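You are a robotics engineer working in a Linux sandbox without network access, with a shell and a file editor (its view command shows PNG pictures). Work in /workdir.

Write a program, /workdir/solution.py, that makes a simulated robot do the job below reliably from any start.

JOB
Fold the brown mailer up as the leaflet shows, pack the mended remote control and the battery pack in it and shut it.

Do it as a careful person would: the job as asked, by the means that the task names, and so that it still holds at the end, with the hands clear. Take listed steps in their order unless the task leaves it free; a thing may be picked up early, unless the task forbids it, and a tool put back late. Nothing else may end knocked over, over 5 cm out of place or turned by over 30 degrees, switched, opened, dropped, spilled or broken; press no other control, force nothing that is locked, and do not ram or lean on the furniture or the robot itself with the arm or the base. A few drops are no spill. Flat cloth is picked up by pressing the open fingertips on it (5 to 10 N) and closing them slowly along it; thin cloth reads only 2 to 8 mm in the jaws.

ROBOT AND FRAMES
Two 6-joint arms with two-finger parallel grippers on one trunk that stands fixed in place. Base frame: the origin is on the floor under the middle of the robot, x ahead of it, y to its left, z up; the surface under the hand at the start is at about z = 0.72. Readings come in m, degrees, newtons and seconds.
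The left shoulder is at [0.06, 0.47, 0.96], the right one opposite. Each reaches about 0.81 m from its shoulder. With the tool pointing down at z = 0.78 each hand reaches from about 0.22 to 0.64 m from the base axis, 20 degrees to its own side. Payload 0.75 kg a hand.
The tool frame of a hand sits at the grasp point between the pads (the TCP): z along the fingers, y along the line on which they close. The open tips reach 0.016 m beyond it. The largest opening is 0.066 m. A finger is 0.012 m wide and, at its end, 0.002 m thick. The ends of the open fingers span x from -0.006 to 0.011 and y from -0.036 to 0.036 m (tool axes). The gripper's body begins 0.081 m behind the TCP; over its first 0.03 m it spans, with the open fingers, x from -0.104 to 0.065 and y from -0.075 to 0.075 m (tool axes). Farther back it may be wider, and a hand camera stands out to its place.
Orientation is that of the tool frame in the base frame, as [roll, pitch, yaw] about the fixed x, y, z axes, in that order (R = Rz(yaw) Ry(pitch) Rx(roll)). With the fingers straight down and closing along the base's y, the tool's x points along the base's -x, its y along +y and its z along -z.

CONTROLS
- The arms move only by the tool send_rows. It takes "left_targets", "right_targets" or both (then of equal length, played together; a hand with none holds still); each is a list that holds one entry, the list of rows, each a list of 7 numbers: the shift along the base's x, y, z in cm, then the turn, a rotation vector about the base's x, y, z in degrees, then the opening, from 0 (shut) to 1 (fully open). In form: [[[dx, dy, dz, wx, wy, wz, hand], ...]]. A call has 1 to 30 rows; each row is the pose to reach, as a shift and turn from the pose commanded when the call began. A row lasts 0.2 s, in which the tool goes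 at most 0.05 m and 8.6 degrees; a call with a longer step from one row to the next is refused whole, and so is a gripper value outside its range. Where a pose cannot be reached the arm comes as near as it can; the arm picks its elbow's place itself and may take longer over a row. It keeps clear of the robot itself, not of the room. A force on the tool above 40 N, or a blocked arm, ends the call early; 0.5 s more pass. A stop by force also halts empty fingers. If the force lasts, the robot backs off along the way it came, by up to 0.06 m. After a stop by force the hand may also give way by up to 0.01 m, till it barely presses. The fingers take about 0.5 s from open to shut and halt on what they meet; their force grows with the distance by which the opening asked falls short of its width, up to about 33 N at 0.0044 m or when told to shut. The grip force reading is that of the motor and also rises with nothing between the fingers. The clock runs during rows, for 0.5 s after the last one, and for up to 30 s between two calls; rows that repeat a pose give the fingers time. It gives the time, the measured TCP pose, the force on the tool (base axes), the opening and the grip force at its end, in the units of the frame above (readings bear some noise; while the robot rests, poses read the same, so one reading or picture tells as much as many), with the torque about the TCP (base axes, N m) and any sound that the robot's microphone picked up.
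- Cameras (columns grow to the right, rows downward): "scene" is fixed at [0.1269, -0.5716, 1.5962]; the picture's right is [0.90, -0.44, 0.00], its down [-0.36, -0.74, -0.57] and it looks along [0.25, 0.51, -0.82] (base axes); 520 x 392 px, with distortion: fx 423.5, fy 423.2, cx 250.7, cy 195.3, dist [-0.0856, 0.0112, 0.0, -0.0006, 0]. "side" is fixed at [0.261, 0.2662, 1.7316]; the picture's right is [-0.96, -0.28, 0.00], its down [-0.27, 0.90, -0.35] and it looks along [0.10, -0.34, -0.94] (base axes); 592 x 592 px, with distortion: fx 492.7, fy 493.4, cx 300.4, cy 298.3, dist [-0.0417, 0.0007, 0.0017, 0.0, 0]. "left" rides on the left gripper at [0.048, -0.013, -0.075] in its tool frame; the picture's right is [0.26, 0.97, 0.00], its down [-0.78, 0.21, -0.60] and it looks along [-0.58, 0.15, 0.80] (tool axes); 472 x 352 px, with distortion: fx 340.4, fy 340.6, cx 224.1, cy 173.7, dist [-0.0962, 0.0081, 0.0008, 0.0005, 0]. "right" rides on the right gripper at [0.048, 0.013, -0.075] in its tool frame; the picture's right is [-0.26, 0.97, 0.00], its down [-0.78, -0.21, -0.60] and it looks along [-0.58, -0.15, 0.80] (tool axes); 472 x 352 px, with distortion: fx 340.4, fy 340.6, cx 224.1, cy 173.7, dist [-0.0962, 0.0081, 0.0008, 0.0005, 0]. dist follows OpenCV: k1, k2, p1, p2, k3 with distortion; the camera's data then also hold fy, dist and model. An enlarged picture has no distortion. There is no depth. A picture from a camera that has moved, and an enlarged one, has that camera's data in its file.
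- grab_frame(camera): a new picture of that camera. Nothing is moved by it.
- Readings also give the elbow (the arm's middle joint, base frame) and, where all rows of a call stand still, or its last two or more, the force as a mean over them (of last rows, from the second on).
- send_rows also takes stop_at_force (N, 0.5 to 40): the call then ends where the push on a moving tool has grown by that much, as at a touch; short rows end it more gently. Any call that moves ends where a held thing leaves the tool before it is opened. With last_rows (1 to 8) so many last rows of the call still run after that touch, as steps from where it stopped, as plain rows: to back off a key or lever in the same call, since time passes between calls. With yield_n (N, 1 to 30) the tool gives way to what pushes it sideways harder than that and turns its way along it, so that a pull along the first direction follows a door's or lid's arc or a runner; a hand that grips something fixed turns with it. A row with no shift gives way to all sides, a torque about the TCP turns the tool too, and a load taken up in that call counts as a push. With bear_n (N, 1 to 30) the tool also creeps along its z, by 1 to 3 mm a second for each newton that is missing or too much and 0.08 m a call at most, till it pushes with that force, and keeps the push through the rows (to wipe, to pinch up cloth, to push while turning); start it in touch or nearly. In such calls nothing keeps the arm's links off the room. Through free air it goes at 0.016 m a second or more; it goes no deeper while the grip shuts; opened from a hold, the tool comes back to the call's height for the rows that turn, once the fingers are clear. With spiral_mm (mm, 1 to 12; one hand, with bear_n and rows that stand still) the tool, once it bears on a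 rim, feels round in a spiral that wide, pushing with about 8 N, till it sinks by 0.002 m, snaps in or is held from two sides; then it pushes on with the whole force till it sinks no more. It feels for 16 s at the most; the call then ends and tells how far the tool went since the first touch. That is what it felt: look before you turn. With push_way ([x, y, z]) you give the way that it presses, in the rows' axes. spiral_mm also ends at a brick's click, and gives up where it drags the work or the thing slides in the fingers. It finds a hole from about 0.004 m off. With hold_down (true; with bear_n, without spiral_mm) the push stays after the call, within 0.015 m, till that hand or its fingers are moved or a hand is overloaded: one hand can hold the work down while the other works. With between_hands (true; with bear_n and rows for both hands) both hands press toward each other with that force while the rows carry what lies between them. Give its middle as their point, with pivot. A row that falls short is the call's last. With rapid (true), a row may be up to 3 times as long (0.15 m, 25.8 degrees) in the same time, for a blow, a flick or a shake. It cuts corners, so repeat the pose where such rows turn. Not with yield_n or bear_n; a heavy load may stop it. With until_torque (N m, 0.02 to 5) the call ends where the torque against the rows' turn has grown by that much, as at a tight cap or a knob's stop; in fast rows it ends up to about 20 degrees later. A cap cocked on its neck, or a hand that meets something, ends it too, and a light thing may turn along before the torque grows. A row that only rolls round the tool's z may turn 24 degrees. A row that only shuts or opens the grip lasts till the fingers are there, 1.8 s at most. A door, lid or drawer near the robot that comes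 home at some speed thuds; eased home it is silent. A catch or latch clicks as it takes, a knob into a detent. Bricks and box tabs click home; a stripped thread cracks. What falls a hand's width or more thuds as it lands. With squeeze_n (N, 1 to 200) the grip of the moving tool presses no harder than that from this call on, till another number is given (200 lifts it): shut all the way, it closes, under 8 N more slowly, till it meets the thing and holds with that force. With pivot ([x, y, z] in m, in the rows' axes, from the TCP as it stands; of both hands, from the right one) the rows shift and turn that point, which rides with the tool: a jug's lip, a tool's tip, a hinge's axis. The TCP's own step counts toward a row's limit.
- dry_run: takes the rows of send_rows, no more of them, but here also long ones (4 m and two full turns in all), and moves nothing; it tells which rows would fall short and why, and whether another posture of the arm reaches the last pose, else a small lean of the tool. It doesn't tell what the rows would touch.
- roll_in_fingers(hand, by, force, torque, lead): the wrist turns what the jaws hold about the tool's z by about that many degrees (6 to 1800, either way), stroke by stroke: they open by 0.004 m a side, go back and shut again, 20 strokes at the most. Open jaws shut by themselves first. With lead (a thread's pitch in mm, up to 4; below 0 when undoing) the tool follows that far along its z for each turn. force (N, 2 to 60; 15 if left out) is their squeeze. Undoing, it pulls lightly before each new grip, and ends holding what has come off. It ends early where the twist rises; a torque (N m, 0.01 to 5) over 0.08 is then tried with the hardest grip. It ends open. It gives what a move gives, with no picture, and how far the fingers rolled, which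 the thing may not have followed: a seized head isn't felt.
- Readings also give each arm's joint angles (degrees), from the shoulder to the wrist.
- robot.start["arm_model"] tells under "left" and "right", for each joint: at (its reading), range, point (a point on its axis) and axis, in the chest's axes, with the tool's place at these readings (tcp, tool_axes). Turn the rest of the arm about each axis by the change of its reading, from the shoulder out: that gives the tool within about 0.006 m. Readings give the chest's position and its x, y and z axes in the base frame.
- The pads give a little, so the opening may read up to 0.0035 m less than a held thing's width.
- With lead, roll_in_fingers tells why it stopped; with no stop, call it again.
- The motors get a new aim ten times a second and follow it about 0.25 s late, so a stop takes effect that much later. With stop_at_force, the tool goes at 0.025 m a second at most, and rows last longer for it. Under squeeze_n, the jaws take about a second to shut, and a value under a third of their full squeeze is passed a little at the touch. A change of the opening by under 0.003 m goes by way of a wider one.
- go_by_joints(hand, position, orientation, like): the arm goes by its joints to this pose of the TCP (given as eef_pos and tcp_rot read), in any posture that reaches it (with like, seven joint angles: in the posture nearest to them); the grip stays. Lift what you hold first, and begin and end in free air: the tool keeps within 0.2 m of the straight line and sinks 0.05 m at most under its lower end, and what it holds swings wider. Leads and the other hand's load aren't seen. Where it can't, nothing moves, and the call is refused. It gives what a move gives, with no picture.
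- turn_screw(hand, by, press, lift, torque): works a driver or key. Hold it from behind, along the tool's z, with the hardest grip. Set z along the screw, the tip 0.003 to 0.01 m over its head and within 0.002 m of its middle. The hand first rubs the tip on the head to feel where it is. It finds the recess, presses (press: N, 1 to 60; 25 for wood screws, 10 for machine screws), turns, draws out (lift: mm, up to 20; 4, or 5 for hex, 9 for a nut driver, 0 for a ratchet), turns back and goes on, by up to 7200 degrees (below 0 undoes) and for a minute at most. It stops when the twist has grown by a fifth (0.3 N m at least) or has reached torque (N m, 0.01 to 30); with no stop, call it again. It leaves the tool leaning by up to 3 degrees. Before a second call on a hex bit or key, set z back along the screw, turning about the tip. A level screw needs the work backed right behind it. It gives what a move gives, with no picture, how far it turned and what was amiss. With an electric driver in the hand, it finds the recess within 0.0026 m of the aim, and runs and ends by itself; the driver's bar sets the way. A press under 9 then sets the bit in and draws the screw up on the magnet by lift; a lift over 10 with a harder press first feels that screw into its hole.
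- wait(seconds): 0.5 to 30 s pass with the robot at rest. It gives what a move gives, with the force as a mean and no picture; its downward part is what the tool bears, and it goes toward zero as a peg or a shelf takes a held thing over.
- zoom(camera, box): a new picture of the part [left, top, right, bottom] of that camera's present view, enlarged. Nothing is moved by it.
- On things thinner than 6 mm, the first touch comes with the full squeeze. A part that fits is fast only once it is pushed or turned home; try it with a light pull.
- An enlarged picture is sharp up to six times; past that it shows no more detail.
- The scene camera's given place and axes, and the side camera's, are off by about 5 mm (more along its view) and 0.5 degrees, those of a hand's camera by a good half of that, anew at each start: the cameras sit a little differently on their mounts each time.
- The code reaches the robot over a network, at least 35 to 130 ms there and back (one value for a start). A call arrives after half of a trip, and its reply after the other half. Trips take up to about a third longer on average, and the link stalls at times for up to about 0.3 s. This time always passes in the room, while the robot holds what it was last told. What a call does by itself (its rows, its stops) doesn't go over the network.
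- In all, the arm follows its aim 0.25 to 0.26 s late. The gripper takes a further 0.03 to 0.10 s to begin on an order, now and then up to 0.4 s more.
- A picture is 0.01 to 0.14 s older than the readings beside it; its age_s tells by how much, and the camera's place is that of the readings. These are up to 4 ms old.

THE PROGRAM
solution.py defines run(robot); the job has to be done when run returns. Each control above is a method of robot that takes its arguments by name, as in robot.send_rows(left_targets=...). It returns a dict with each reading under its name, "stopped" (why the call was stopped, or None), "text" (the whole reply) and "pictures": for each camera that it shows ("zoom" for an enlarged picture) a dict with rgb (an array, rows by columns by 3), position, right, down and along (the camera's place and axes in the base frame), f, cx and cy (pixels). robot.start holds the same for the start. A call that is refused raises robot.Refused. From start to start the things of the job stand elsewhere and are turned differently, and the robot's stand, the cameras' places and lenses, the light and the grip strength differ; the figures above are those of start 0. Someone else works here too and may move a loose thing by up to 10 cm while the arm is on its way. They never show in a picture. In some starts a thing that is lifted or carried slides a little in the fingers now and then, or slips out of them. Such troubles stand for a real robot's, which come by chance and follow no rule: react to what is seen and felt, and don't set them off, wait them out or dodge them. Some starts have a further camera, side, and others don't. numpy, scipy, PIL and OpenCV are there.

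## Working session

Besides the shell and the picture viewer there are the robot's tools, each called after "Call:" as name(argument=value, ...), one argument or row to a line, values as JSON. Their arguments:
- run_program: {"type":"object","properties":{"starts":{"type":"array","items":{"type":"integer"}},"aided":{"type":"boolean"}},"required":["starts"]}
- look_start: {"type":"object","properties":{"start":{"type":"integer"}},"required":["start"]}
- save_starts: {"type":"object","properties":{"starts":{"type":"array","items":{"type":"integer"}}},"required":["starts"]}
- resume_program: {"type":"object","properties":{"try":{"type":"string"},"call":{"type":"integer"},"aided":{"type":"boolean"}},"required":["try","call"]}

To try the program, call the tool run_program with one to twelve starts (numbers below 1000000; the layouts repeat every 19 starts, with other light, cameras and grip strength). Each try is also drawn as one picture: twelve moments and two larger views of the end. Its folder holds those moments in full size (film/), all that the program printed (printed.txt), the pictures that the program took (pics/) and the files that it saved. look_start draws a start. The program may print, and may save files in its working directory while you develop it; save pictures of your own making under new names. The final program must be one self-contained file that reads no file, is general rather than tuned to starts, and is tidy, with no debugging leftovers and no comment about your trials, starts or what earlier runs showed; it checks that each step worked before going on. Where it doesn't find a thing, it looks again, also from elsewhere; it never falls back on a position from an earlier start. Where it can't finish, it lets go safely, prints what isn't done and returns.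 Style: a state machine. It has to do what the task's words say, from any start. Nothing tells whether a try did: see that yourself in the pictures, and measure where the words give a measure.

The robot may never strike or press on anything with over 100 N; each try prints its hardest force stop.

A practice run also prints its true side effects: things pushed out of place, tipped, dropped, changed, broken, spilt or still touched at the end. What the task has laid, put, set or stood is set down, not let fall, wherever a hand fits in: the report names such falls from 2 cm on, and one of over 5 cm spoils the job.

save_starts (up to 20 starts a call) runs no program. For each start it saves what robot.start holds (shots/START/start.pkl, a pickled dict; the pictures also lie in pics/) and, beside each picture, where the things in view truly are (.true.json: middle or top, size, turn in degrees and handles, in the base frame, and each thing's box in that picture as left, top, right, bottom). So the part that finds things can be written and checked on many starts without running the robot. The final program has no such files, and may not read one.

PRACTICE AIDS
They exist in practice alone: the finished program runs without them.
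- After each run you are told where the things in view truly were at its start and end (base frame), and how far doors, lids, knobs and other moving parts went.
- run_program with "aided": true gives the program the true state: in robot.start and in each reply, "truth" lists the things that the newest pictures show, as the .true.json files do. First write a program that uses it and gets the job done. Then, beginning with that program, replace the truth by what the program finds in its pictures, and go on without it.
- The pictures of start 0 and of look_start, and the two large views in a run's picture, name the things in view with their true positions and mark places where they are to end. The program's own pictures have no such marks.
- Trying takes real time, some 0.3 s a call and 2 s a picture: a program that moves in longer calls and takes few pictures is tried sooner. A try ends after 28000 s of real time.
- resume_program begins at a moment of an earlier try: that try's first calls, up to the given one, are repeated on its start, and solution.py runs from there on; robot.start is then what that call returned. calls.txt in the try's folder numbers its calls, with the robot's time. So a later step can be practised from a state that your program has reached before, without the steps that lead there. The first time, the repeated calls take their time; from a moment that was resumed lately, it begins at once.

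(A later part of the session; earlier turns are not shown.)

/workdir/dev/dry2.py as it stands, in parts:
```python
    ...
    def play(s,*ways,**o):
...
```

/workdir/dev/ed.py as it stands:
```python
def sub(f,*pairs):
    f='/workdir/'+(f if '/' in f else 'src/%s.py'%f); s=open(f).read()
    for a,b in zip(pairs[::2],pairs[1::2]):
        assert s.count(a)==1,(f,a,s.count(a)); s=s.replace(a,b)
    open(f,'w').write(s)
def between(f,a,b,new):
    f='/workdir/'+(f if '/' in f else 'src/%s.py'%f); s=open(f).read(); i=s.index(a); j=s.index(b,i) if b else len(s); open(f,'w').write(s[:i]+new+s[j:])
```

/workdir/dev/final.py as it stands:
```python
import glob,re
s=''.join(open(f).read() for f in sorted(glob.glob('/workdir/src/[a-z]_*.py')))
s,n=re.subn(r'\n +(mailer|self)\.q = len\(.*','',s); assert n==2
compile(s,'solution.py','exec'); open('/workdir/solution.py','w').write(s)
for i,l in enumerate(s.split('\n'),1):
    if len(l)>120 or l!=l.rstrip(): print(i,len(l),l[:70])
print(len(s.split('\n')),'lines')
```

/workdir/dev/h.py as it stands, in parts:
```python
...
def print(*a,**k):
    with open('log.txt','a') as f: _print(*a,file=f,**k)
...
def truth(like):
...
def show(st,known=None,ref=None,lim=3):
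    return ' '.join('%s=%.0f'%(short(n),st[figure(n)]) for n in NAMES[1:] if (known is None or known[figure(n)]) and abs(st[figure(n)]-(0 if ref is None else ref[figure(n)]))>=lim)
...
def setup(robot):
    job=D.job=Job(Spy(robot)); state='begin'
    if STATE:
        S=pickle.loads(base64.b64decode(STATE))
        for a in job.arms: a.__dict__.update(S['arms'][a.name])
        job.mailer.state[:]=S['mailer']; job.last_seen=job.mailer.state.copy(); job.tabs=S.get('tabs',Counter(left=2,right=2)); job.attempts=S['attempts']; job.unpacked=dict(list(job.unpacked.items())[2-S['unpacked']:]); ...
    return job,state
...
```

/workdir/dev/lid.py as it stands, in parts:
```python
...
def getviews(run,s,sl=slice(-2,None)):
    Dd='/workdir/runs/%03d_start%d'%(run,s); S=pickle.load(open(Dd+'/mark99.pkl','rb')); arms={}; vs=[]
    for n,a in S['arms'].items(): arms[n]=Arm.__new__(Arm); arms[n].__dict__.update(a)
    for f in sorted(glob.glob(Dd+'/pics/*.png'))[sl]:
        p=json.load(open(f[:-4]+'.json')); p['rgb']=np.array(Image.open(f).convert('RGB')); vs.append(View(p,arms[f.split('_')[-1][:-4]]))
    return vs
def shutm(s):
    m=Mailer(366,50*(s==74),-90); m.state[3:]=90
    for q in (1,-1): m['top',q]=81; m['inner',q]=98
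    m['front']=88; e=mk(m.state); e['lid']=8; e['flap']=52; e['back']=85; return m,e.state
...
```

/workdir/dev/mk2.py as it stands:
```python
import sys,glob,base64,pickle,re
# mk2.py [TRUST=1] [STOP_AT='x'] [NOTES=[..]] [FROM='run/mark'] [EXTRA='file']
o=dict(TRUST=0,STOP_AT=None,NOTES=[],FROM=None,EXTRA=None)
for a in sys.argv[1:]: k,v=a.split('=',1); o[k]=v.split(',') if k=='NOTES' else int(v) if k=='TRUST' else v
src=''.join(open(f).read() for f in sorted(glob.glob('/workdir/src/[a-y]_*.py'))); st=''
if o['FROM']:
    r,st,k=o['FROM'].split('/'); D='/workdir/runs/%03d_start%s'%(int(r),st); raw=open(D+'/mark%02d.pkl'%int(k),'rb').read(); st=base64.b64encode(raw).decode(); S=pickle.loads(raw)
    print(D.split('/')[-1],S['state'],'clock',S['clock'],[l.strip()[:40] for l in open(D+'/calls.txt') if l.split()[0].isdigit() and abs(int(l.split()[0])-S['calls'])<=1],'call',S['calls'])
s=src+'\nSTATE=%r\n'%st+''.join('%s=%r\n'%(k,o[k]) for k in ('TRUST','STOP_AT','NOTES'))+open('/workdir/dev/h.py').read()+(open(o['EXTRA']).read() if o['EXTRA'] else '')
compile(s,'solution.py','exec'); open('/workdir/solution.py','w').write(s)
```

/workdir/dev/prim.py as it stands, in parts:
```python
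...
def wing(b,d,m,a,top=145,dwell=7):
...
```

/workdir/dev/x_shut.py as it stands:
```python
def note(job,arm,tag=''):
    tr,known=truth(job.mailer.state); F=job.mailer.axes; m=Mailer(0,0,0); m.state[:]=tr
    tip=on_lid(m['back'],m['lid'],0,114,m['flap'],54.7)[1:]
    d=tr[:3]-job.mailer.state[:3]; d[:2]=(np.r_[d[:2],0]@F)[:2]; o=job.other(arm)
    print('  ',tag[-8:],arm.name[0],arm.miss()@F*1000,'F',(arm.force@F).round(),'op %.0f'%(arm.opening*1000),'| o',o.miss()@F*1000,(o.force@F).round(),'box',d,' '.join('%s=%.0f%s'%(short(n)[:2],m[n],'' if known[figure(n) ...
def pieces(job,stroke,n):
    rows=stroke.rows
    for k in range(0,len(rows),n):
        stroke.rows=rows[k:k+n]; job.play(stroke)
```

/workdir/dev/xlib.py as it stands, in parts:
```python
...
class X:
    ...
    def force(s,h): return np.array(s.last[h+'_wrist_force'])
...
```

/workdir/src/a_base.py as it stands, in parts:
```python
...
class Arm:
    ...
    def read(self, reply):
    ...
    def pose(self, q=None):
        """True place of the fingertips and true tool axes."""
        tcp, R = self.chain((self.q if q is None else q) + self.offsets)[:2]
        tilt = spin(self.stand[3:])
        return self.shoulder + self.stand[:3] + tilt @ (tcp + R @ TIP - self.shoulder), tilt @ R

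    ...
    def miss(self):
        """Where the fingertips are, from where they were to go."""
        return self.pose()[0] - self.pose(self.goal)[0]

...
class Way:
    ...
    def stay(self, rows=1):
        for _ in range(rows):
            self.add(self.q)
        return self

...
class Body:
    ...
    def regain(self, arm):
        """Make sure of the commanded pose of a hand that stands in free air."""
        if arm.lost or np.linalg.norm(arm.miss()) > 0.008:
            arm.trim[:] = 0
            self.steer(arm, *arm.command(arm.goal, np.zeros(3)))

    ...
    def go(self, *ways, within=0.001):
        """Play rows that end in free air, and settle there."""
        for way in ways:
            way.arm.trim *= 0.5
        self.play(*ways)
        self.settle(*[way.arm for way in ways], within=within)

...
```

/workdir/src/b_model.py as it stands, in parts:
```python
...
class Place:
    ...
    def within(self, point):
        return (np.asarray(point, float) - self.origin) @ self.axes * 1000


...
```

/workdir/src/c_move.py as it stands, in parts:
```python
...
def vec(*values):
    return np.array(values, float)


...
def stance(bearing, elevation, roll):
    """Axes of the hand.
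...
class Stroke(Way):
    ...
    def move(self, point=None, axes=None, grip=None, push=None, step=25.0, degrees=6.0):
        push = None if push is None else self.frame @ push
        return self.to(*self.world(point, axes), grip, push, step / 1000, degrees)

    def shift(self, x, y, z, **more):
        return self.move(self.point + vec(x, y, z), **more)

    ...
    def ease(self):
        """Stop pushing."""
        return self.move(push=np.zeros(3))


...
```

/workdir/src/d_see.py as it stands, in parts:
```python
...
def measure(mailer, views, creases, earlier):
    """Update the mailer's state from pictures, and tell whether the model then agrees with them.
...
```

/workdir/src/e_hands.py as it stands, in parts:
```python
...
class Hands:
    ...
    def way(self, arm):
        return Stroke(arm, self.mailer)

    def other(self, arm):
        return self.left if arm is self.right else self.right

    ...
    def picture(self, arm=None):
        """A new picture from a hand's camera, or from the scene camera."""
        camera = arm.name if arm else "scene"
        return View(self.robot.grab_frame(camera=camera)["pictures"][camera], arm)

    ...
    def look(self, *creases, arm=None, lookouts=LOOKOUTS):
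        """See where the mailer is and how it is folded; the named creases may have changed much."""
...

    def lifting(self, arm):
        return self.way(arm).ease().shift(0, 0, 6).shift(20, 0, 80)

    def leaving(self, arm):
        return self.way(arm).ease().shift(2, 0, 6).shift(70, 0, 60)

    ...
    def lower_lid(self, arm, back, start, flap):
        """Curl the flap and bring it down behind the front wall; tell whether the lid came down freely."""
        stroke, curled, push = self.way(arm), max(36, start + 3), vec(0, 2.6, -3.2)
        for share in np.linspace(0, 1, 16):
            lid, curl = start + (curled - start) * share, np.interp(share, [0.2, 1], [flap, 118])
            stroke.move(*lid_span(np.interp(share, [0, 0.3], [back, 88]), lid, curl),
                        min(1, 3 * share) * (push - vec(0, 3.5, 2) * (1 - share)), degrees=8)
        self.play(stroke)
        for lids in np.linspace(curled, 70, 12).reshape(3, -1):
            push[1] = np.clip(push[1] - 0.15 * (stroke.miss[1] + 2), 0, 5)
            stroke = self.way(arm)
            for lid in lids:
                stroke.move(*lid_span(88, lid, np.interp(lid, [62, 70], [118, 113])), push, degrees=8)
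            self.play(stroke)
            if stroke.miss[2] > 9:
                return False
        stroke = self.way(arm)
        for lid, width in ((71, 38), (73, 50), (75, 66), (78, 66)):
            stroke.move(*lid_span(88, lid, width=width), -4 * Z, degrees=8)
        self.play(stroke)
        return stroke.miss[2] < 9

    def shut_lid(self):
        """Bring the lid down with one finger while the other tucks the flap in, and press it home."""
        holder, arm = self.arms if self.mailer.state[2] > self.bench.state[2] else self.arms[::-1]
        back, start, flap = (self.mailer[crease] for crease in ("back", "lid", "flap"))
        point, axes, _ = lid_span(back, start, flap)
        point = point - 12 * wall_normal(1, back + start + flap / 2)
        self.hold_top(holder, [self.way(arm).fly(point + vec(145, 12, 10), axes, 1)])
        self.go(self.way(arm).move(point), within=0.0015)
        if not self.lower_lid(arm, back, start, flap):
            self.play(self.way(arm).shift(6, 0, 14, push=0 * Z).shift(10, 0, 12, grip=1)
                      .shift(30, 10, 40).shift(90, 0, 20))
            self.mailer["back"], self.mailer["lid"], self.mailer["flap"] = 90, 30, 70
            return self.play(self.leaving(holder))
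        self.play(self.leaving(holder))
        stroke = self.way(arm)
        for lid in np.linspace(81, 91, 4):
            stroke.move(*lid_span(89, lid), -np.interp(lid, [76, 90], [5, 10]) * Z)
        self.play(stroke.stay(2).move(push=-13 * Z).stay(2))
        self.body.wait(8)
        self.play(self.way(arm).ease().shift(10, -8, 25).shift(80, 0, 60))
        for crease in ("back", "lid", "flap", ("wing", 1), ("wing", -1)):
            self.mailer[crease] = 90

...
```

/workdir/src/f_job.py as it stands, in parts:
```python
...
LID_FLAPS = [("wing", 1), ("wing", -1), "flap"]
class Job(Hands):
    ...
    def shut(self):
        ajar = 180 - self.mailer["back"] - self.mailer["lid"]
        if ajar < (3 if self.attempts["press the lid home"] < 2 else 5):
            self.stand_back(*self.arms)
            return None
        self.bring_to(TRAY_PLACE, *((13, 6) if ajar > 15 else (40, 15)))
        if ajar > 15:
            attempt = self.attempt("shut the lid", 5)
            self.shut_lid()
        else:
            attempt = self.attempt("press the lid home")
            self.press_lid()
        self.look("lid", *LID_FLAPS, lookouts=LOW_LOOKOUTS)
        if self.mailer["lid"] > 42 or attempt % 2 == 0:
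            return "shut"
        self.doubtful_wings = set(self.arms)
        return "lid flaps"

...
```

```bash
cd /workdir && cat > /tmp/e4.py <<'EOF'
exec(open('/workdir/dev/ed.py').read())
sub('e_hands','''    def lifting(self, arm):
''','''    def clear_wing(self, holder):
        """Set fingers that have slid inward on the side wall back, out of the way of the lid's wing."""
        stroke = self.way(holder)
        if stroke.miss[0] < -2:
            point = stroke.point
            self.go(stroke.ease().shift(0, 0, 6))
            self.play(self.way(holder).move(point, step=4).move(push=-13 * Z).stay(2))

    def lifting(self, arm):
''')
sub('e_hands','''        stroke, curled, push = self.way(arm), max(36, start + 3), vec(0, 2.6, -3.2)
''','''        self.clear_wing(self.other(arm))
        stroke, curled, push = self.way(arm), max(36, start + 3), vec(0, 2.6, -3.2)
''')
sub('e_hands','''            push[1] = np.clip(push[1] - 0.15 * (stroke.miss[1] + 2), 0, 5)
''','''            if lids[0] < 55:
                self.clear_wing(self.other(arm))
            push[1] = np.clip(push[1] - 0.15 * (stroke.miss[1] + 2), 0, 5)
''')
EOF
python3 /tmp/e4.py; cat > /tmp/shut4.py <<'EOF'
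@fin
def run(robot):
    job,_=setup(robot)
    for a in job.arms: a.read(robot.start)
    job.picture(job.right)
    tr,kn=truth(job.mailer.state); job.mailer.state[:]=tr; print(tr[:3],show(tr,kn))
    for a in job.arms: print(a.name,job.mailer.within(a.pose(a.q)[0][None]),a.opening*1000,a.force@job.mailer.axes)
    for a in job.arms:
        a.goal=a.q.copy(); a.push=np.zeros(3); a.trim=np.zeros(6); a.lost=True; a.grip=min(1,a.opening/0.066)
    for a in job.arms: job.body.regain(a)
    job.play(job.leaving(job.right),job.way(job.left).shift(145,12,10)); job.look('lid','flap','back')
    job.attempts=Counter(); job.attempts['shut the lid']=4; job.bench.state[2]=-84; job.bring_to=lambda *a:0; job.run('shut')
EOF
cat dev/x_shut.py /tmp/shut4.py > /tmp/x.py; python3 dev/mk2.py FROM=100/64/99 EXTRA=/tmp/x.py NOTES=lower_lid,shut_lid,clear_wing
cat > /tmp/e5.py <<'EOF'
exec(open('/workdir/dev/ed.py').read())
sub('e_hands','''self.arms if self.mailer.state[2] > self.bench.state[2] else self.arms[::-1]''','''self.arms if self.mailer.state[2] > self.bench.state[2] - 4 else self.arms[::-1]''')
EOF
python3 /tmp/e5.py
for o in "(0,0,0.1)" "(0,0,-3.9)" "(-9,9,-3.9)" "(9,-9,-3.9)" "(-9,-9,-3.9)"; do (echo $o; python3 dev/dry2.py "[0,17]" "$o" 5 "['shut_lid']") > "/tmp/dry_$o.txt" 2>&1 & done; sleep 1
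```

```text
100_start64 shut clock 0 ['1 2.8 s send_rows'] call 0
```

Call:
resume_program(
  try="100_start64",
  call=332,
  aided=true,
)

```text
start 64: the program ran to its end; ended at 797 s after 29 calls; force stops 0; side effects: none; picture: runs/109_start64/film.png
truly, at the start (base frame, m): brown mailer middle [0.295, 0.055, 0.721], turned -86.0 degrees; mended remote control middle [0.278, -0.357, 0.728], turned -94.0 degrees; brown mailer inside top [0.299, 0.055, 0.723], turned -86.0 degrees; battery pack middle [0.424, -0.351, 0.728], turned -101.0 degrees; brown mailer back wall middle [0.384, 0.061, 0.721], turned to -0.0 degrees (shut 90.0, open 0.0); brown mailer right back ear middle [0.391, -0.06, 0.721], turned to 0.0 degrees (shut 90.0, open 0.0); brown mailer right outer wall middle [0.303, -0.074, 0.721], turned to -0.0 degrees (shut 90.0, open 0.0); brown mailer lid middle [0.472, 0.066, 0.721], turned to -0.0 degrees (shut 90.0, open 0.0); brown mailer front wall middle [0.206, 0.049, 0.721], turned to 0.0 degrees (shut 90.0, open 0.0); brown mailer right wall top middle [0.305, -0.107, 0.721], turned to 0.0 degrees (shut 90.0, open 0.0); brown mailer right inner wall middle [0.307, -0.141, 0.721], turned to 0.0 degrees (shut 90.0, open 0.0); brown mailer right lid wing middle [0.48, -0.043, 0.721], turned to 0.0 degrees (shut 90.0, open 0.0); brown mailer left back ear middle [0.375, 0.182, 0.721], turned to 0.0 degrees (shut 90.0, open 0.0); brown mailer right front ear middle [0.215, -0.071, 0.721], turned to -0.0 degrees (shut 90.0, open 0.0); brown mailer left outer wall middle [0.287, 0.184, 0.721], turned to -0.0 degrees (shut 90.0, open 0.0); brown mailer left lid wing middle [0.466, 0.176, 0.721], turned to 0.0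 degrees (shut 90.0, open 0.0)
truly, at the end (base frame, m): brown mailer middle [0.36, -0.001, 0.721], turned -90.0 degrees; mended remote control middle [0.351, -0.004, 0.731], turned 179.0 degrees; brown mailer inside top [0.364, -0.001, 0.723], turned -90.0 degrees; battery pack middle [0.393, -0.001, 0.731], turned 91.0 degrees; brown mailer right wall top middle [0.361, -0.096, 0.783], turned to 89.4 degrees (shut 90.0, open 0.0); brown mailer left wall top middle [0.36, 0.094, 0.783], turned to 82.8 degrees (shut 90.0, open 0.0); brown mailer right front ear middle [0.327, -0.097, 0.752], turned to 89.5 degrees (shut 90.0, open 0.0); brown mailer right outer wall middle [0.361, -0.1, 0.752], turned to 89.5 degrees (shut 90.0, open 0.0); brown mailer right lid wing middle [0.361, -0.087, 0.758], turned to 93.9 degrees (shut 90.0, open 0.0); brown mailer left outer wall middle [0.36, 0.097, 0.752], turned to 89.6 degrees (shut 90.0, open 0.0); brown mailer right inner wall middle [0.361, -0.093, 0.753], turned to 90.0 degrees (shut 90.0, open 0.0); brown mailer left lid wing middle [0.36, 0.085, 0.758], turned to 91.8 degrees (shut 90.0, open 0.0); brown mailer left inner wall middle [0.36, 0.09, 0.753], turned to 96.5 degrees (shut 90.0, open 0.0); brown mailer lid middle [0.361, -0.001, 0.78], turned to 91.0 degrees (shut 90.0, open 0.0); brown mailer front wall middle [0.3, -0.002, 0.752], turned to 87.5 degrees (shut 90.0, open 0.0); brown mailer tuck flap middle [0.304, -0.002, 0.751], turned to 88.5 degrees (shut 90.0, open 0.0)
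truly, parts that move: brown mailer back wall turns from 90 (shut) to 0 (open) degrees: -0 at the start, -0 to 91.3 on the way, 91.3 at the end; brown mailer right back ear turns from 90 (shut) to 0 (open) degrees: 0 at the start, 0 to 90.2 on the way, 89.5 at the end; brown mailer right outer wall turns from 90 (shut) to 0 (open) degrees: -0 at the start, -0 to 90.4 on the way, 89.5 at the end; brown mailer lid turns from 90 (shut) to 0 (open) degrees: -0 at the start, -0 to 91.1 on the way, 91 at the end; brown mailer front wall turns from 90 (shut) to 0 (open) degrees: 0 at the start, 0 to 88.2 on the way, 87.5 at the end; brown mailer right wall top turns from 90 (shut) to 0 (open) degrees: 0 at the start, 0 to 90.2 on the way, 89.4 at the end; brown mailer right inner wall turns from 90 (shut) to 0 (open) degrees: 0 at the start, 0 to 100 on the way, 90 at the end; brown mailer right lid wing turns from 90 (shut) to 0 (open) degrees: 0 at the start, 0 to 112.7 on the way, 93.9 at the end
[366.2  -2.6 -89.8] front=88 back=84 lid=8 flap=53 Rfe=90 Rbe=90 Rw=94 Ro=90 Rt=88 Ri=91 Lw=92 Lt=83
left [[-16.5  60.9 173.3]] 65.69999999999999 [ 2.   4.6 -1.6]
right [[ 86.2 -34.5  68.9]] 39.800000000000004 [-1.  -0.5 14.1]
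look01 749s [366.4  -2.7 -89.9] front=88 back=84 lid=8 flap=53 Rfe=90 Rw=94 Ro=90 Rt=88 Ri=91 Lfe=90 Lbe=90 Lw=92 Lo=90 Lt=83 Li=96 | err [-1.   1.1  0.1] Lfe=-89 Lbe=-90 Lo=-90 Li=-96 q0.74 
-- m1 shut (call 7)
   lid:1675 r [-0.2 -1.1  0.2] F [ 2. -2. 16.] op 40 | o [-0.1  0.8  1.6] [ 1.  1. -2.] box [1.2 0.7 0.2] ba=84 li=8 fl=53 Rw=94 Lw=92 tip [ 17. 208.]
   lid:1652 l [0.3 3.1 3. ] F [2. 1. 3.] op 36 | o [-1.  -0.8  0.2] [ 1. -0. 17.] box [1.1 0.6 0.2] ba=88 li=34 fl=120 Rw=94 Lw=92 tip [-25. 110.]
   lid:1660 l [0.4 1.5 1.7] F [ 2. -0.  3.] op 37 | o [-1.  -0.8  0.2] [ 1. -1. 15.] box [1.1 0.6 0.2] ba=88 li=44 fl=121 Rw=94 Lw=92 tip [-32.  94.]
   lid:1660 l [ 0.6 -0.6 -0.3] F [ 2. -0.  5.] op 37 | o [-1.1 -0.8  0.2] [ 1. -0. 16.] box [1.  0.5 0.3] ba=88 li=58 fl=119 Rw=96 Lw=92 tip [-39.  71.]
   lid:1660 l [ 0.5  0.8 -0. ] F [1. 1. 4.] op 39 | o [-0.6 -0.   0.2] [ 2. -1. 16.] box [1.  0.7 0.2] ba=89 li=70 fl=116 Rw=98 Lw=92 tip [-42.  50.]
   lid:1666 l [-2.4  6.1  0.5] F [-1.  2.  6.] op 66 | o [-0.5  0.1  0.2] [ 3. -1. 17.] box [1.1 0.6 0.2] ba=91 li=75 fl=100 Rw=113 Lw=92 tip [-57.  36.]
   lid:1682 r [ 0.4  0.4 -3.1] F [-1.  3. -3.] op 40 | o [-1.9  2.  -2.8] [1. 2. 2.] box [ 1.   0.8 -0.2] ba=91 li=78 fl=98 Rw=94 Lw=92 tip [-57.  29.]
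   lid:1686 l [-1.1 -1.4 -1.4] F [-3. -1. 13.] op 66 | o [ 0.9 -1.  -2. ] [-1.  2. -3.] box [ 1.   0.8 -0.2] ba=91 li=91 fl=88 Rw=94 Lw=92 tip [-55.   3.]
   lid:1688 l [ 0.4 -0.4 -0.6] F [ 2.  2. -3.] op 66 | o [ 1.5 -1.9 -1.7] [-1.  1. -2.] box [ 1.   1.  -0.1] ba=91 li=91 fl=52? Rw=94 Lw=92 tip [-88.  14.]
look02 794s [366.4  -2.7 -89.9] back=91 lid=91 flap=88 Rbe=90 Rw=94 Lw=92 | err [-0.4  2.  -0.2] lid=-5 Rw=-4 Lbe=-90 Lo=-89 Li=-97 q0.74 
The mailer is folded, packed and shut.
```

```bash
cat /tmp/dry_*.txt | cut -c1-200
```

```text
(-9,-9,-3.9)
The mailer is folded, packed and shut.
0 635 s
The mailer is folded, packed and shut.
17 747 s
(-9,9,-3.9)
The mailer is folded, packed and shut.
0 635 s
The mailer is folded, packed and shut.
17 747 s
(0,0,-3.9)
The mailer is folded, packed and shut.
0 635 s
The mailer is folded, packed and shut.
17 747 s
(0,0,0.1)
The mailer is folded, packed and shut.
0 626 s
The mailer is folded, packed and shut.
17 739 s
(9,-9,-3.9)
The mailer is folded, packed and shut.
0 635 s
The mailer is folded, packed and shut.
17 747 s
```

```bash
cd /workdir && cat > /tmp/e6.py <<'EOF'
exec(open('/workdir/dev/ed.py').read())
sub('e_hands','''    def shut_lid(self):
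        """Bring the lid down with one finger while the other tucks the flap in, and press it home."""
        holder, arm = self.arms if self.mailer.state[2] > self.bench.state[2] - 4 else self.arms[::-1]
''','''    def shut_lid(self, holder):
        """Bring the lid down with one finger while the other tucks the flap in, and press it home.

        The given hand holds the tray, unless the mailer is turned so that the other could not reach the lid.
        """
        if (self.mailer.state[2] - self.bench.state[2]) * holder.side < -4:
            holder = self.other(holder)
        arm = self.other(holder)
''')
sub('e_hands','stroke.miss[0] < -2:','stroke.miss[0] < -1.7:')
sub('f_job','self.shut_lid()','self.shut_lid(self.arms[attempt % 2])')
EOF
python3 /tmp/e6.py; grep -n "self.side" src/a_base.py | head -2; cat > /tmp/shut5.py <<'EOF'
@fin
def run(robot):
    job,_=setup(robot)
    for a in job.arms: a.read(robot.start)
    job.picture(job.right)
    tr,kn=truth(job.mailer.state); job.mailer.state[:]=tr; job.last_seen=tr.copy()
    for a in job.arms:
        a.goal=a.q.copy(); a.push=np.zeros(3); a.trim=np.zeros(6); a.lost=True; a.grip=min(1,a.opening/0.066)
    for a in job.arms: job.body.regain(a)
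    r=job.right
    def hold_top(arm,meanwhile):
        job.go(job.way(r).move(vec(86,-30,76),stance(0,28,0)))
        job.play(job.way(r).move(vec(86,-30,69.5),step=4).move(push=vec(-3,0,-14)).stay(3))
        r.goal=job.way(r).move(vec(90.5,-30,69.5)).rows[-1][0]
    job.hold_top=hold_top
    job.attempts=Counter(); job.attempts['shut the lid']=3; job.bring_to=lambda *a:0; job.shut()
EOF
cat dev/x_shut.py /tmp/shut5.py > /tmp/x.py; python3 dev/mk2.py FROM=100/64/99 EXTRA=/tmp/x.py NOTES=lower_lid,shut_lid,clear_wing
cat > /tmp/m64.py <<'EOF'
exec(open('/workdir/dev/lid.py').read().split("if __name__")[0])
vs=getviews(100,64,slice(-6,-4)); m,e=shutm(64); m.state=e.copy(); print(measure(m,vs,['back','lid',*LID_FLAPS],e),m.state[:3],m['back'],m['lid'],m['flap'])
EOF
python3 /tmp/m64.py > /tmp/m64.txt 2>&1 &
```

```text
102:        self.side = 1 if name == "left" else -1
104:        self.shoulder = np.array([0.06, 0.47 * self.side, 0.96])
100_start64 shut clock 0 ['1 2.8 s send_rows'] call 0
```

Call:
resume_program(
  try="100_start64",
  call=332,
  aided=true,
)

```text
start 64: the program ran to its end; ended at 779 s after 20 calls; force stops 0; side effects: none; picture: runs/110_start64/film.png
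truly, at the start (base frame, m): brown mailer middle [0.295, 0.055, 0.721], turned -86.0 degrees; mended remote control middle [0.278, -0.357, 0.728], turned -94.0 degrees; brown mailer inside top [0.299, 0.055, 0.723], turned -86.0 degrees; battery pack middle [0.424, -0.351, 0.728], turned -101.0 degrees; brown mailer back wall middle [0.384, 0.061, 0.721], turned to -0.0 degrees (shut 90.0, open 0.0); brown mailer right back ear middle [0.391, -0.06, 0.721], turned to 0.0 degrees (shut 90.0, open 0.0); brown mailer right outer wall middle [0.303, -0.074, 0.721], turned to -0.0 degrees (shut 90.0, open 0.0); brown mailer lid middle [0.472, 0.066, 0.721], turned to -0.0 degrees (shut 90.0, open 0.0); brown mailer front wall middle [0.206, 0.049, 0.721], turned to 0.0 degrees (shut 90.0, open 0.0); brown mailer right wall top middle [0.305, -0.107, 0.721], turned to 0.0 degrees (shut 90.0, open 0.0); brown mailer right inner wall middle [0.307, -0.141, 0.721], turned to 0.0 degrees (shut 90.0, open 0.0); brown mailer right lid wing middle [0.48, -0.043, 0.721], turned to 0.0 degrees (shut 90.0, open 0.0); brown mailer left back ear middle [0.375, 0.182, 0.721], turned to 0.0 degrees (shut 90.0, open 0.0); brown mailer right front ear middle [0.215, -0.071, 0.721], turned to -0.0 degrees (shut 90.0, open 0.0); brown mailer left outer wall middle [0.287, 0.184, 0.721], turned to -0.0 degrees (shut 90.0, open 0.0); brown mailer left lid wing middle [0.466, 0.176, 0.721], turned to 0.0 degrees (shut 90.0, open 0.0)
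truly, at the end (base frame, m): brown mailer middle [0.361, -0.002, 0.721], turned -90.0 degrees; mended remote control middle [0.351, -0.004, 0.731], turned 179.0 degrees; brown mailer inside top [0.365, -0.002, 0.723], turned -90.0 degrees; battery pack middle [0.393, -0.002, 0.731], turned 91.0 degrees; brown mailer right wall top middle [0.361, -0.097, 0.783], turned to 88.2 degrees (shut 90.0, open 0.0); brown mailer right front ear middle [0.327, -0.097, 0.752], turned to 89.5 degrees (shut 90.0, open 0.0); brown mailer left wall top middle [0.36, 0.093, 0.783], turned to 82.8 degrees (shut 90.0, open 0.0); brown mailer right outer wall middle [0.361, -0.1, 0.752], turned to 89.5 degrees (shut 90.0, open 0.0); brown mailer right inner wall middle [0.361, -0.093, 0.753], turned to 91.1 degrees (shut 90.0, open 0.0); brown mailer left outer wall middle [0.36, 0.097, 0.752], turned to 89.6 degrees (shut 90.0, open 0.0); brown mailer right lid wing middle [0.361, -0.087, 0.758], turned to 93.8 degrees (shut 90.0, open 0.0); brown mailer left inner wall middle [0.36, 0.09, 0.753], turned to 96.5 degrees (shut 90.0, open 0.0); brown mailer left lid wing middle [0.36, 0.085, 0.758], turned to 91.8 degrees (shut 90.0, open 0.0); brown mailer front wall middle [0.3, -0.002, 0.752], turned to 87.8 degrees (shut 90.0, open 0.0); brown mailer tuck flap middle [0.304, -0.002, 0.751], turned to 88.5 degrees (shut 90.0, open 0.0); brown mailer lid middle [0.361, -0.002, 0.78], turned to 91.0 degrees (shut 90.0, open 0.0)
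truly, parts that move: brown mailer back wall turns from 90 (shut) to 0 (open) degrees: -0 at the start, -0 to 91.3 on the way, 91.3 at the end; brown mailer right back ear turns from 90 (shut) to 0 (open) degrees: 0 at the start, 0 to 0 on the way, 0 at the end; brown mailer right outer wall turns from 90 (shut) to 0 (open) degrees: -0 at the start, -0 to 90.3 on the way, 89.5 at the end; brown mailer lid turns from 90 (shut) to 0 (open) degrees: -0 at the start, -0 to 91.1 on the way, 91 at the end; brown mailer front wall turns from 90 (shut) to 0 (open) degrees: 0 at the start, 0 to 88.2 on the way, 87.8 at the end; brown mailer right wall top turns from 90 (shut) to 0 (open) degrees: 0 at the start, 0 to 88.3 on the way, 88.2 at the end; brown mailer right inner wall turns from 90 (shut) to 0 (open) degrees: 0 at the start, 0 to 91.3 on the way, 91.1 at the end; brown mailer right lid wing turns from 90 (shut) to 0 (open) degrees: 0 at the start, 0 to 93.9 on the way, 93.8 at the end
-- m1 shut (call 3)
   lid:1680 r [ 0.9 -0.6 -0.7] F [ 0. -1. 14.] op 40 | o [ 0.  -0.4  0.5] [ 0.  0. -1.] box [ 0. -0.  0.] ba=84 li=8 fl=53 Rw=94 Lw=92 tip [ 17. 208.]
   ing:1277 r [ 1.8 -0.4  0.3] F [ 1. -2. 15.] op 40 | o [-0.5  0.4  0.5] [-1. -1.  0.] box [ 0.4 -0.3  0.3] ba=84 li=8 fl=53 Rw=94 Lw=92 tip [ 17. 208.]
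   lid:1652 l [-1.   2.8  4. ] F [3. 0. 4.] op 36 | o [ 1.8 -0.3  0.3] [ 1. -2. 15.] box [0.5 0.  0. ] ba=89 li=32 fl=121 Rw=94 Lw=92 tip [-24. 112.]
   lid:1660 l [-0.7  1.7  2.5] F [ 2. -0.  3.] op 37 | o [ 1.7 -0.2  0.3] [-0. -1. 14.] box [0.6 0.1 0. ] ba=84? li=42 fl=122 Rw=94 Lw=92 tip [-23. 104.]
   lid:1660 l [-0.6 -1.4  0. ] F [-1. -2.  6.] op 37 | o [ 1.7 -0.1  0.3] [ 1. -2. 15.] box [0.6 0.1 0. ] ba=84? li=56 fl=120 Rw=94 Lw=92 tip [-32.  80.]
   lid:1660 l [-0.9 -0.4 -1.1] F [3. 2. 3.] op 37 | o [ 1.7 -0.   0.4] [ 0. -1. 13.] box [ 0.7  0.7 -0.3] ba=84? li=68 fl=121 Rw=94 Lw=92 tip [-33.  61.]
   lid:1666 l [-3.7 -0.4 -3.2] F [1. 1. 4.] op 66 | o [1.5 0.2 0.3] [-0. -2. 14.] box [0.6 0.3 0. ] ba=84? li=78 fl=98 Rw=94 Lw=92 tip [-52.  42.]
   lid:1687 r [ 0.7 -0.1 -0.6] F [-2.  3. -2.] op 40 | o [-4.1 -0.8 -4. ] [1. 1. 4.] box [0.4 0.2 0.1] ba=91 li=79 fl=98 Rw=94 Lw=92 tip [-56.  27.]
   lid:1691 l [-1.9 -3.1 -1.2] F [-1. -2. 13.] op 66 | o [ 1.3 -1.3 -0.4] [-1.  2. -4.] box [0.4 0.3 0.1] ba=91 li=91 fl=88 Rw=94 Lw=92 tip [-55.   3.]
   lid:1693 l [-0.3 -0.5 -1.6] F [ 3.  1. -2.] op 66 | o [ 1.6 -1.9  0.2] [-1.  1. -3.] box [0.6 0.3 0. ] ba=84? li=91 fl=88 Rw=94 Lw=92 tip [-54.  17.]
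look01 778s [366.6  -3.1 -89.9] front=88 lid=91 flap=88 Rfe=90 Rw=94 Ro=90 Rt=88 Ri=91 Lfe=90 Lw=92 Lo=90 Lt=83 Li=96 | err [-0.1  0.4 -0.1] lid=-5 Rfe=-89 Rw=-4 Ro=7 Lfe=-89 Lo=4 q0.80
```

```bash
cat /tmp/m64.txt
```

```text
True [366.   -2.3 -90. ] 84.31750039965891 7.4076878733800156 51.373443979037894
```

```bash
cd /workdir && python3 dev/final.py && python3 -c "import ast;ast.parse(open('solution.py').read());print('ok')" && wc -l solution.py && grep -n "open(\|pickle\|truth\|imwrite\|\.save(" solution.py | head; tail -30 solution.py
```

```text
1988 lines
ok
1987 solution.py
        return "lid flaps"

    def recover(self):
        self.attempt("go on after mishaps", 8)
        self.strict = True
        self.let_go()
        self.look(*NAMES[1:])

    def run(self, state="begin"):
        upset = False
        try:
            while state:
                try:
                    if upset:
                        self.recover()
                    upset = False
                    state = getattr(self, state.replace(" ", "_"))()
                except (Trouble, self.robot.Refused) as trouble:
                    print("%s: %s" % (state, trouble))
                    upset = True
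            print("The mailer is folded, packed and shut.")
        except GiveUp as reason:
            with suppress(Trouble, self.robot.Refused):
                self.let_go()
                self.stand_back(*self.arms)
            print("Not done: %s; the steps from '%s' on are left." % (reason, state))


def run(robot):
    Job(robot).run()
```

Call:
run_program(
  starts=[114,117,118,121,123,124,127,128,129,130,131,134],
)

```text
start 114: the program ran to its end; ended at 767 s after 343 calls; force stops 0; side effects: none; picture: runs/111_start114/film.png
truly, at the start (base frame, m): brown mailer middle [0.339, 0.045, 0.721], turned -97.0 degrees; mended remote control middle [0.27, -0.321, 0.728], turned -86.0 degrees; brown mailer inside top [0.343, 0.044, 0.723], turned -97.0 degrees; battery pack middle [0.475, -0.362, 0.728], turned -88.0 degrees; brown mailer back wall middle [0.428, 0.034, 0.721], turned to -0.0 degrees (shut 90.0, open 0.0); brown mailer right outer wall middle [0.324, -0.083, 0.721], turned to -0.0 degrees (shut 90.0, open 0.0); brown mailer front wall middle [0.25, 0.055, 0.721], turned to 0.0 degrees (shut 90.0, open 0.0); brown mailer right back ear middle [0.412, -0.086, 0.721], turned to 0.0 degrees (shut 90.0, open 0.0); brown mailer right wall top middle [0.32, -0.117, 0.721], turned to 0.0 degrees (shut 90.0, open 0.0); brown mailer right front ear middle [0.237, -0.065, 0.721], turned to -0.0 degrees (shut 90.0, open 0.0); brown mailer left outer wall middle [0.354, 0.173, 0.721], turned to -0.0 degrees (shut 90.0, open 0.0); brown mailer lid middle [0.515, 0.024, 0.721], turned to -0.0 degrees (shut 90.0, open 0.0); brown mailer left back ear middle [0.441, 0.155, 0.721], turned to 0.0 degrees (shut 90.0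, open 0.0); brown mailer right inner wall middle [0.316, -0.15, 0.721], turned to 0.0 degrees (shut 90.0, open 0.0); brown mailer right lid wing middle [0.503, -0.085, 0.721], turned to 0.0 degrees (shut 90.0, open 0.0); brown mailer left front ear middle [0.265, 0.175, 0.721], turned to -0.0 degrees (shut 90.0, open 0.0)
truly, at the end (base frame, m): brown mailer middle [0.365, -0.006, 0.721], turned -89.0 degrees; mended remote control middle [0.352, -0.005, 0.731], turned 180.0 degrees; brown mailer inside top [0.369, -0.005, 0.723], turned -89.0 degrees; battery pack middle [0.395, -0.005, 0.731], turned 91.0 degrees; brown mailer left wall top middle [0.364, 0.09, 0.783], turned to 82.3 degrees (shut 90.0, open 0.0); brown mailer right wall top middle [0.366, -0.101, 0.783], turned to 79.3 degrees (shut 90.0, open 0.0); brown mailer right front ear middle [0.332, -0.101, 0.752], turned to 89.5 degrees (shut 90.0, open 0.0); brown mailer left outer wall middle [0.364, 0.093, 0.752], turned to 89.6 degrees (shut 90.0, open 0.0); brown mailer left front ear middle [0.33, 0.089, 0.752], turned to 89.5 degrees (shut 90.0, open 0.0); brown mailer left lid wing middle [0.366, 0.08, 0.758], turned to 94.3 degrees (shut 90.0, open 0.0); brown mailer left inner wall middle [0.364, 0.086, 0.753], turned to 96.9 degrees (shut 90.0, open 0.0); brown mailer right outer wall middle [0.366, -0.104, 0.752], turned to 89.6 degrees (shut 90.0, open 0.0); brown mailer right lid wing middle [0.367, -0.091, 0.758], turned to 94.3 degrees (shut 90.0, open 0.0); brown mailer right inner wall middle [0.366, -0.097, 0.754], turned to 99.9 degrees (shut 90.0, open 0.0); brown mailer right back ear middle [0.399, -0.1, 0.751], turned to 89.5 degrees (shut 90.0, open 0.0); brown mailer lid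 middle [0.367, -0.005, 0.78], turned to 92.6 degrees (shut 90.0, open 0.0)
truly, parts that move: brown mailer back wall turns from 90 (shut) to 0 (open) degrees: -0 at the start, -0 to 89.7 on the way, 89.7 at the end; brown mailer right outer wall turns from 90 (shut) to 0 (open) degrees: -0 at the start, -0.3 to 90.4 on the way, 89.6 at the end; brown mailer front wall turns from 90 (shut) to 0 (open) degrees: 0 at the start, 0 to 141.3 on the way, 87.8 at the end; brown mailer right back ear turns from 90 (shut) to 0 (open) degrees: 0 at the start, -1.2 to 151.4 on the way, 89.5 at the end; brown mailer right wall top turns from 90 (shut) to 0 (open) degrees: 0 at the start, 0 to 80.8 on the way, 79.3 at the end; brown mailer right front ear turns from 90 (shut) to 0 (open) degrees: -0 at the start, -13.4 to 150.6 on the way, 89.5 at the end; brown mailer left outer wall turns from 90 (shut) to 0 (open) degrees: -0 at the start, -0.3 to 90.4 on the way, 89.6 at the end; brown mailer lid turns from 90 (shut) to 0 (open) degrees: -0 at the start, -0 to 92.7 on the way, 92.6 at the end
The mailer is folded, packed and shut.

start 117: the program ran to its end; ended at 794 s after 364 calls; force stops 0; side effects: none; picture: runs/111_start117/film.png
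truly, at the start (base frame, m): brown mailer middle [0.323, 0.057, 0.721], turned -66.0 degrees; mended remote control middle [0.32, -0.329, 0.728], turned -111.0 degrees; brown mailer inside top [0.327, 0.058, 0.723], turned -66.0 degrees; battery pack middle [0.447, -0.333, 0.728], turned -88.0 degrees; brown mailer front wall middle [0.241, 0.021, 0.721], turned to 0.0 degrees (shut 90.0, open 0.0); brown mailer left front ear middle [0.194, 0.132, 0.721], turned to -0.0 degrees (shut 90.0, open 0.0); brown mailer left outer wall middle [0.271, 0.175, 0.721], turned to -0.0 degrees (shut 90.0, open 0.0); brown mailer back wall middle [0.405, 0.092, 0.721], turned to -0.0 degrees (shut 90.0, open 0.0); brown mailer left wall top middle [0.258, 0.206, 0.721], turned to 0.0 degrees (shut 90.0, open 0.0); brown mailer right front ear middle [0.291, -0.09, 0.721], turned to -0.0 degrees (shut 90.0, open 0.0); brown mailer left back ear middle [0.355, 0.203, 0.721], turned to 0.0 degrees (shut 90.0, open 0.0); brown mailer right outer wall middle [0.374, -0.062, 0.721], turned to -0.0 degrees (shut 90.0, open 0.0); brown mailer left inner wall middle [0.244, 0.236, 0.721], turned to 0.0 degrees (shut 90.0, open 0.0); brown mailer right inner wall middle [0.401, -0.123, 0.721], turned to 0.0 degrees (shut 90.0, open 0.0); brown mailer right wall top middle [0.388, -0.093, 0.721], turned to 0.0 degrees (shut 90.0, open 0.0); brown mailer right back ear middle [0.452, -0.019, 0.721], turned to 0.0 degrees (shut 90.0, open 0.0)
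truly, at the end (base frame, m): brown mailer middle [0.372, 0.0, 0.721], turned -90.0 degrees; mended remote control middle [0.359, 0.005, 0.731], turned -179.0 degrees; brown mailer inside top [0.376, 0.0, 0.723], turned -90.0 degrees; battery pack middle [0.407, 0.0, 0.731], turned 89.0 degrees; brown mailer left wall top middle [0.372, 0.095, 0.783], turned to 81.9 degrees (shut 90.0, open 0.0); brown mailer right wall top middle [0.372, -0.095, 0.783], turned to 80.0 degrees (shut 90.0, open 0.0); brown mailer right front ear middle [0.337, -0.095, 0.752], turned to 89.5 degrees (shut 90.0, open 0.0); brown mailer left front ear middle [0.338, 0.095, 0.752], turned to 89.5 degrees (shut 90.0, open 0.0); brown mailer left outer wall middle [0.372, 0.098, 0.752], turned to 89.6 degrees (shut 90.0, open 0.0); brown mailer left lid wing middle [0.373, 0.087, 0.758], turned to 90.3 degrees (shut 90.0, open 0.0); brown mailer left inner wall middle [0.372, 0.091, 0.753], turned to 97.4 degrees (shut 90.0, open 0.0); brown mailer right outer wall middle [0.372, -0.099, 0.752], turned to 89.6 degrees (shut 90.0, open 0.0); brown mailer right lid wing middle [0.372, -0.087, 0.758], turned to 89.4 degrees (shut 90.0, open 0.0); brown mailer right inner wall middle [0.372, -0.092, 0.754], turned to 99.2 degrees (shut 90.0, open 0.0); brown mailer left back ear middle [0.405, 0.095, 0.75], turned to 89.5 degrees (shut 90.0, open 0.0); brown mailer right back ear middle [0.404, -0.095, 0.75], turned to 89.5 degrees (shut 90.0, open 0.0)
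truly, parts that move: brown mailer front wall turns from 90 (shut) to 0 (open) degrees: 0 at the start, 0 to 143.1 on the way, 87.5 at the end; brown mailer left front ear turns from 90 (shut) to 0 (open) degrees: -0 at the start, -18.7 to 148.3 on the way, 89.5 at the end; brown mailer left outer wall turns from 90 (shut) to 0 (open) degrees: -0 at the start, -0.3 to 90.4 on the way, 89.6 at the end; brown mailer back wall turns from 90 (shut) to 0 (open) degrees: -0 at the start, -0 to 91.3 on the way, 91.3 at the end; brown mailer left wall top turns from 90 (shut) to 0 (open) degrees: 0 at the start, 0 to 88 on the way, 81.9 at the end; brown mailer right front ear turns from 90 (shut) to 0 (open) degrees: -0 at the start, -18.7 to 159.9 on the way, 89.5 at the end; brown mailer left back ear turns from 90 (shut) to 0 (open) degrees: 0 at the start, -6.2 to 148.1 on the way, 89.5 at the end; brown mailer right outer wall turns from 90 (shut) to 0 (open) degrees: -0 at the start, -3.9 to 90.5 on the way, 89.6 at the end
The mailer is folded, packed and shut.

start 118: the program ran to its end; ended at 867 s after 405 calls; force stops 0; side effects: none; picture: runs/111_start118/film.png
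truly, at the start (base frame, m): brown mailer middle [0.281, 0.007, 0.721], turned -89.0 degrees; mended remote control middle [0.332, -0.328, 0.728], turned -115.0 degrees; brown mailer inside top [0.285, 0.007, 0.723], turned -89.0 degrees; battery pack middle [0.486, -0.394, 0.728], turned -116.0 degrees; brown mailer back wall middle [0.37, 0.008, 0.721], turned to -0.0 degrees (shut 90.0, open 0.0); brown mailer front wall middle [0.192, 0.005, 0.721], turned to 0.0 degrees (shut 90.0, open 0.0); brown mailer right outer wall middle [0.283, -0.122, 0.721], turned to -0.0 degrees (shut 90.0, open 0.0); brown mailer right back ear middle [0.371, -0.113, 0.721], turned to 0.0 degrees (shut 90.0, open 0.0); brown mailer right front ear middle [0.194, -0.116, 0.721], turned to -0.0 degrees (shut 90.0, open 0.0); brown mailer right wall top middle [0.283, -0.156, 0.721], turned to 0.0 degrees (shut 90.0, open 0.0); brown mailer left outer wall middle [0.279, 0.136, 0.721], turned to -0.0 degrees (shut 90.0, open 0.0); brown mailer left back ear middle [0.367, 0.129, 0.721], turned to 0.0 degrees (shut 90.0, open 0.0); brown mailer left front ear middle [0.191, 0.126, 0.721], turned to -0.0 degrees (shut 90.0, open 0.0); brown mailer right inner wall middle [0.284, -0.19, 0.721], turned to 0.0 degrees (shut 90.0, open 0.0); brown mailer lid middle [0.458, 0.009, 0.721], turned to -0.0 degrees (shut 90.0, open 0.0); brown mailer left wall top middle [0.278, 0.169, 0.721], turned to 0.0 degrees (shut 90.0, open 0.0)
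truly, at the end (base frame, m): brown mailer middle [0.362, -0.005, 0.721], turned -91.0 degrees; mended remote control middle [0.349, -0.004, 0.731], turned 179.0 degrees; battery pack middle [0.396, -0.005, 0.731], turned 90.0 degrees; brown mailer right wall top middle [0.36, -0.1, 0.783], turned to 79.1 degrees (shut 90.0, open 0.0); brown mailer left wall top middle [0.363, 0.09, 0.783], turned to 82.2 degrees (shut 90.0, open 0.0); brown mailer right front ear middle [0.327, -0.1, 0.751], turned to 89.5 degrees (shut 90.0, open 0.0); brown mailer right outer wall middle [0.36, -0.104, 0.752], turned to 89.6 degrees (shut 90.0, open 0.0); brown mailer right lid wing middle [0.36, -0.091, 0.758], turned to 93.2 degrees (shut 90.0, open 0.0); brown mailer right inner wall middle [0.36, -0.097, 0.754], turned to 100.1 degrees (shut 90.0, open 0.0); brown mailer left front ear middle [0.33, 0.091, 0.751], turned to 89.5 degrees (shut 90.0, open 0.0); brown mailer left outer wall middle [0.364, 0.093, 0.752], turned to 89.6 degrees (shut 90.0, open 0.0); brown mailer left lid wing middle [0.364, 0.081, 0.758], turned to 91.7 degrees (shut 90.0, open 0.0); brown mailer left inner wall middle [0.363, 0.086, 0.753], turned to 97.1 degrees (shut 90.0, open 0.0); brown mailer left back ear middle [0.396, 0.089, 0.75], turned to 89.5 degrees (shut 90.0, open 0.0); brown mailer lid middle [0.362, -0.005, 0.78], turned to 91.0 degrees (shut 90.0, open 0.0); brown mailer front wall middle [0.302, -0.004, 0.752], turned to 88.7 degrees (shut 90.0, open 0.0)
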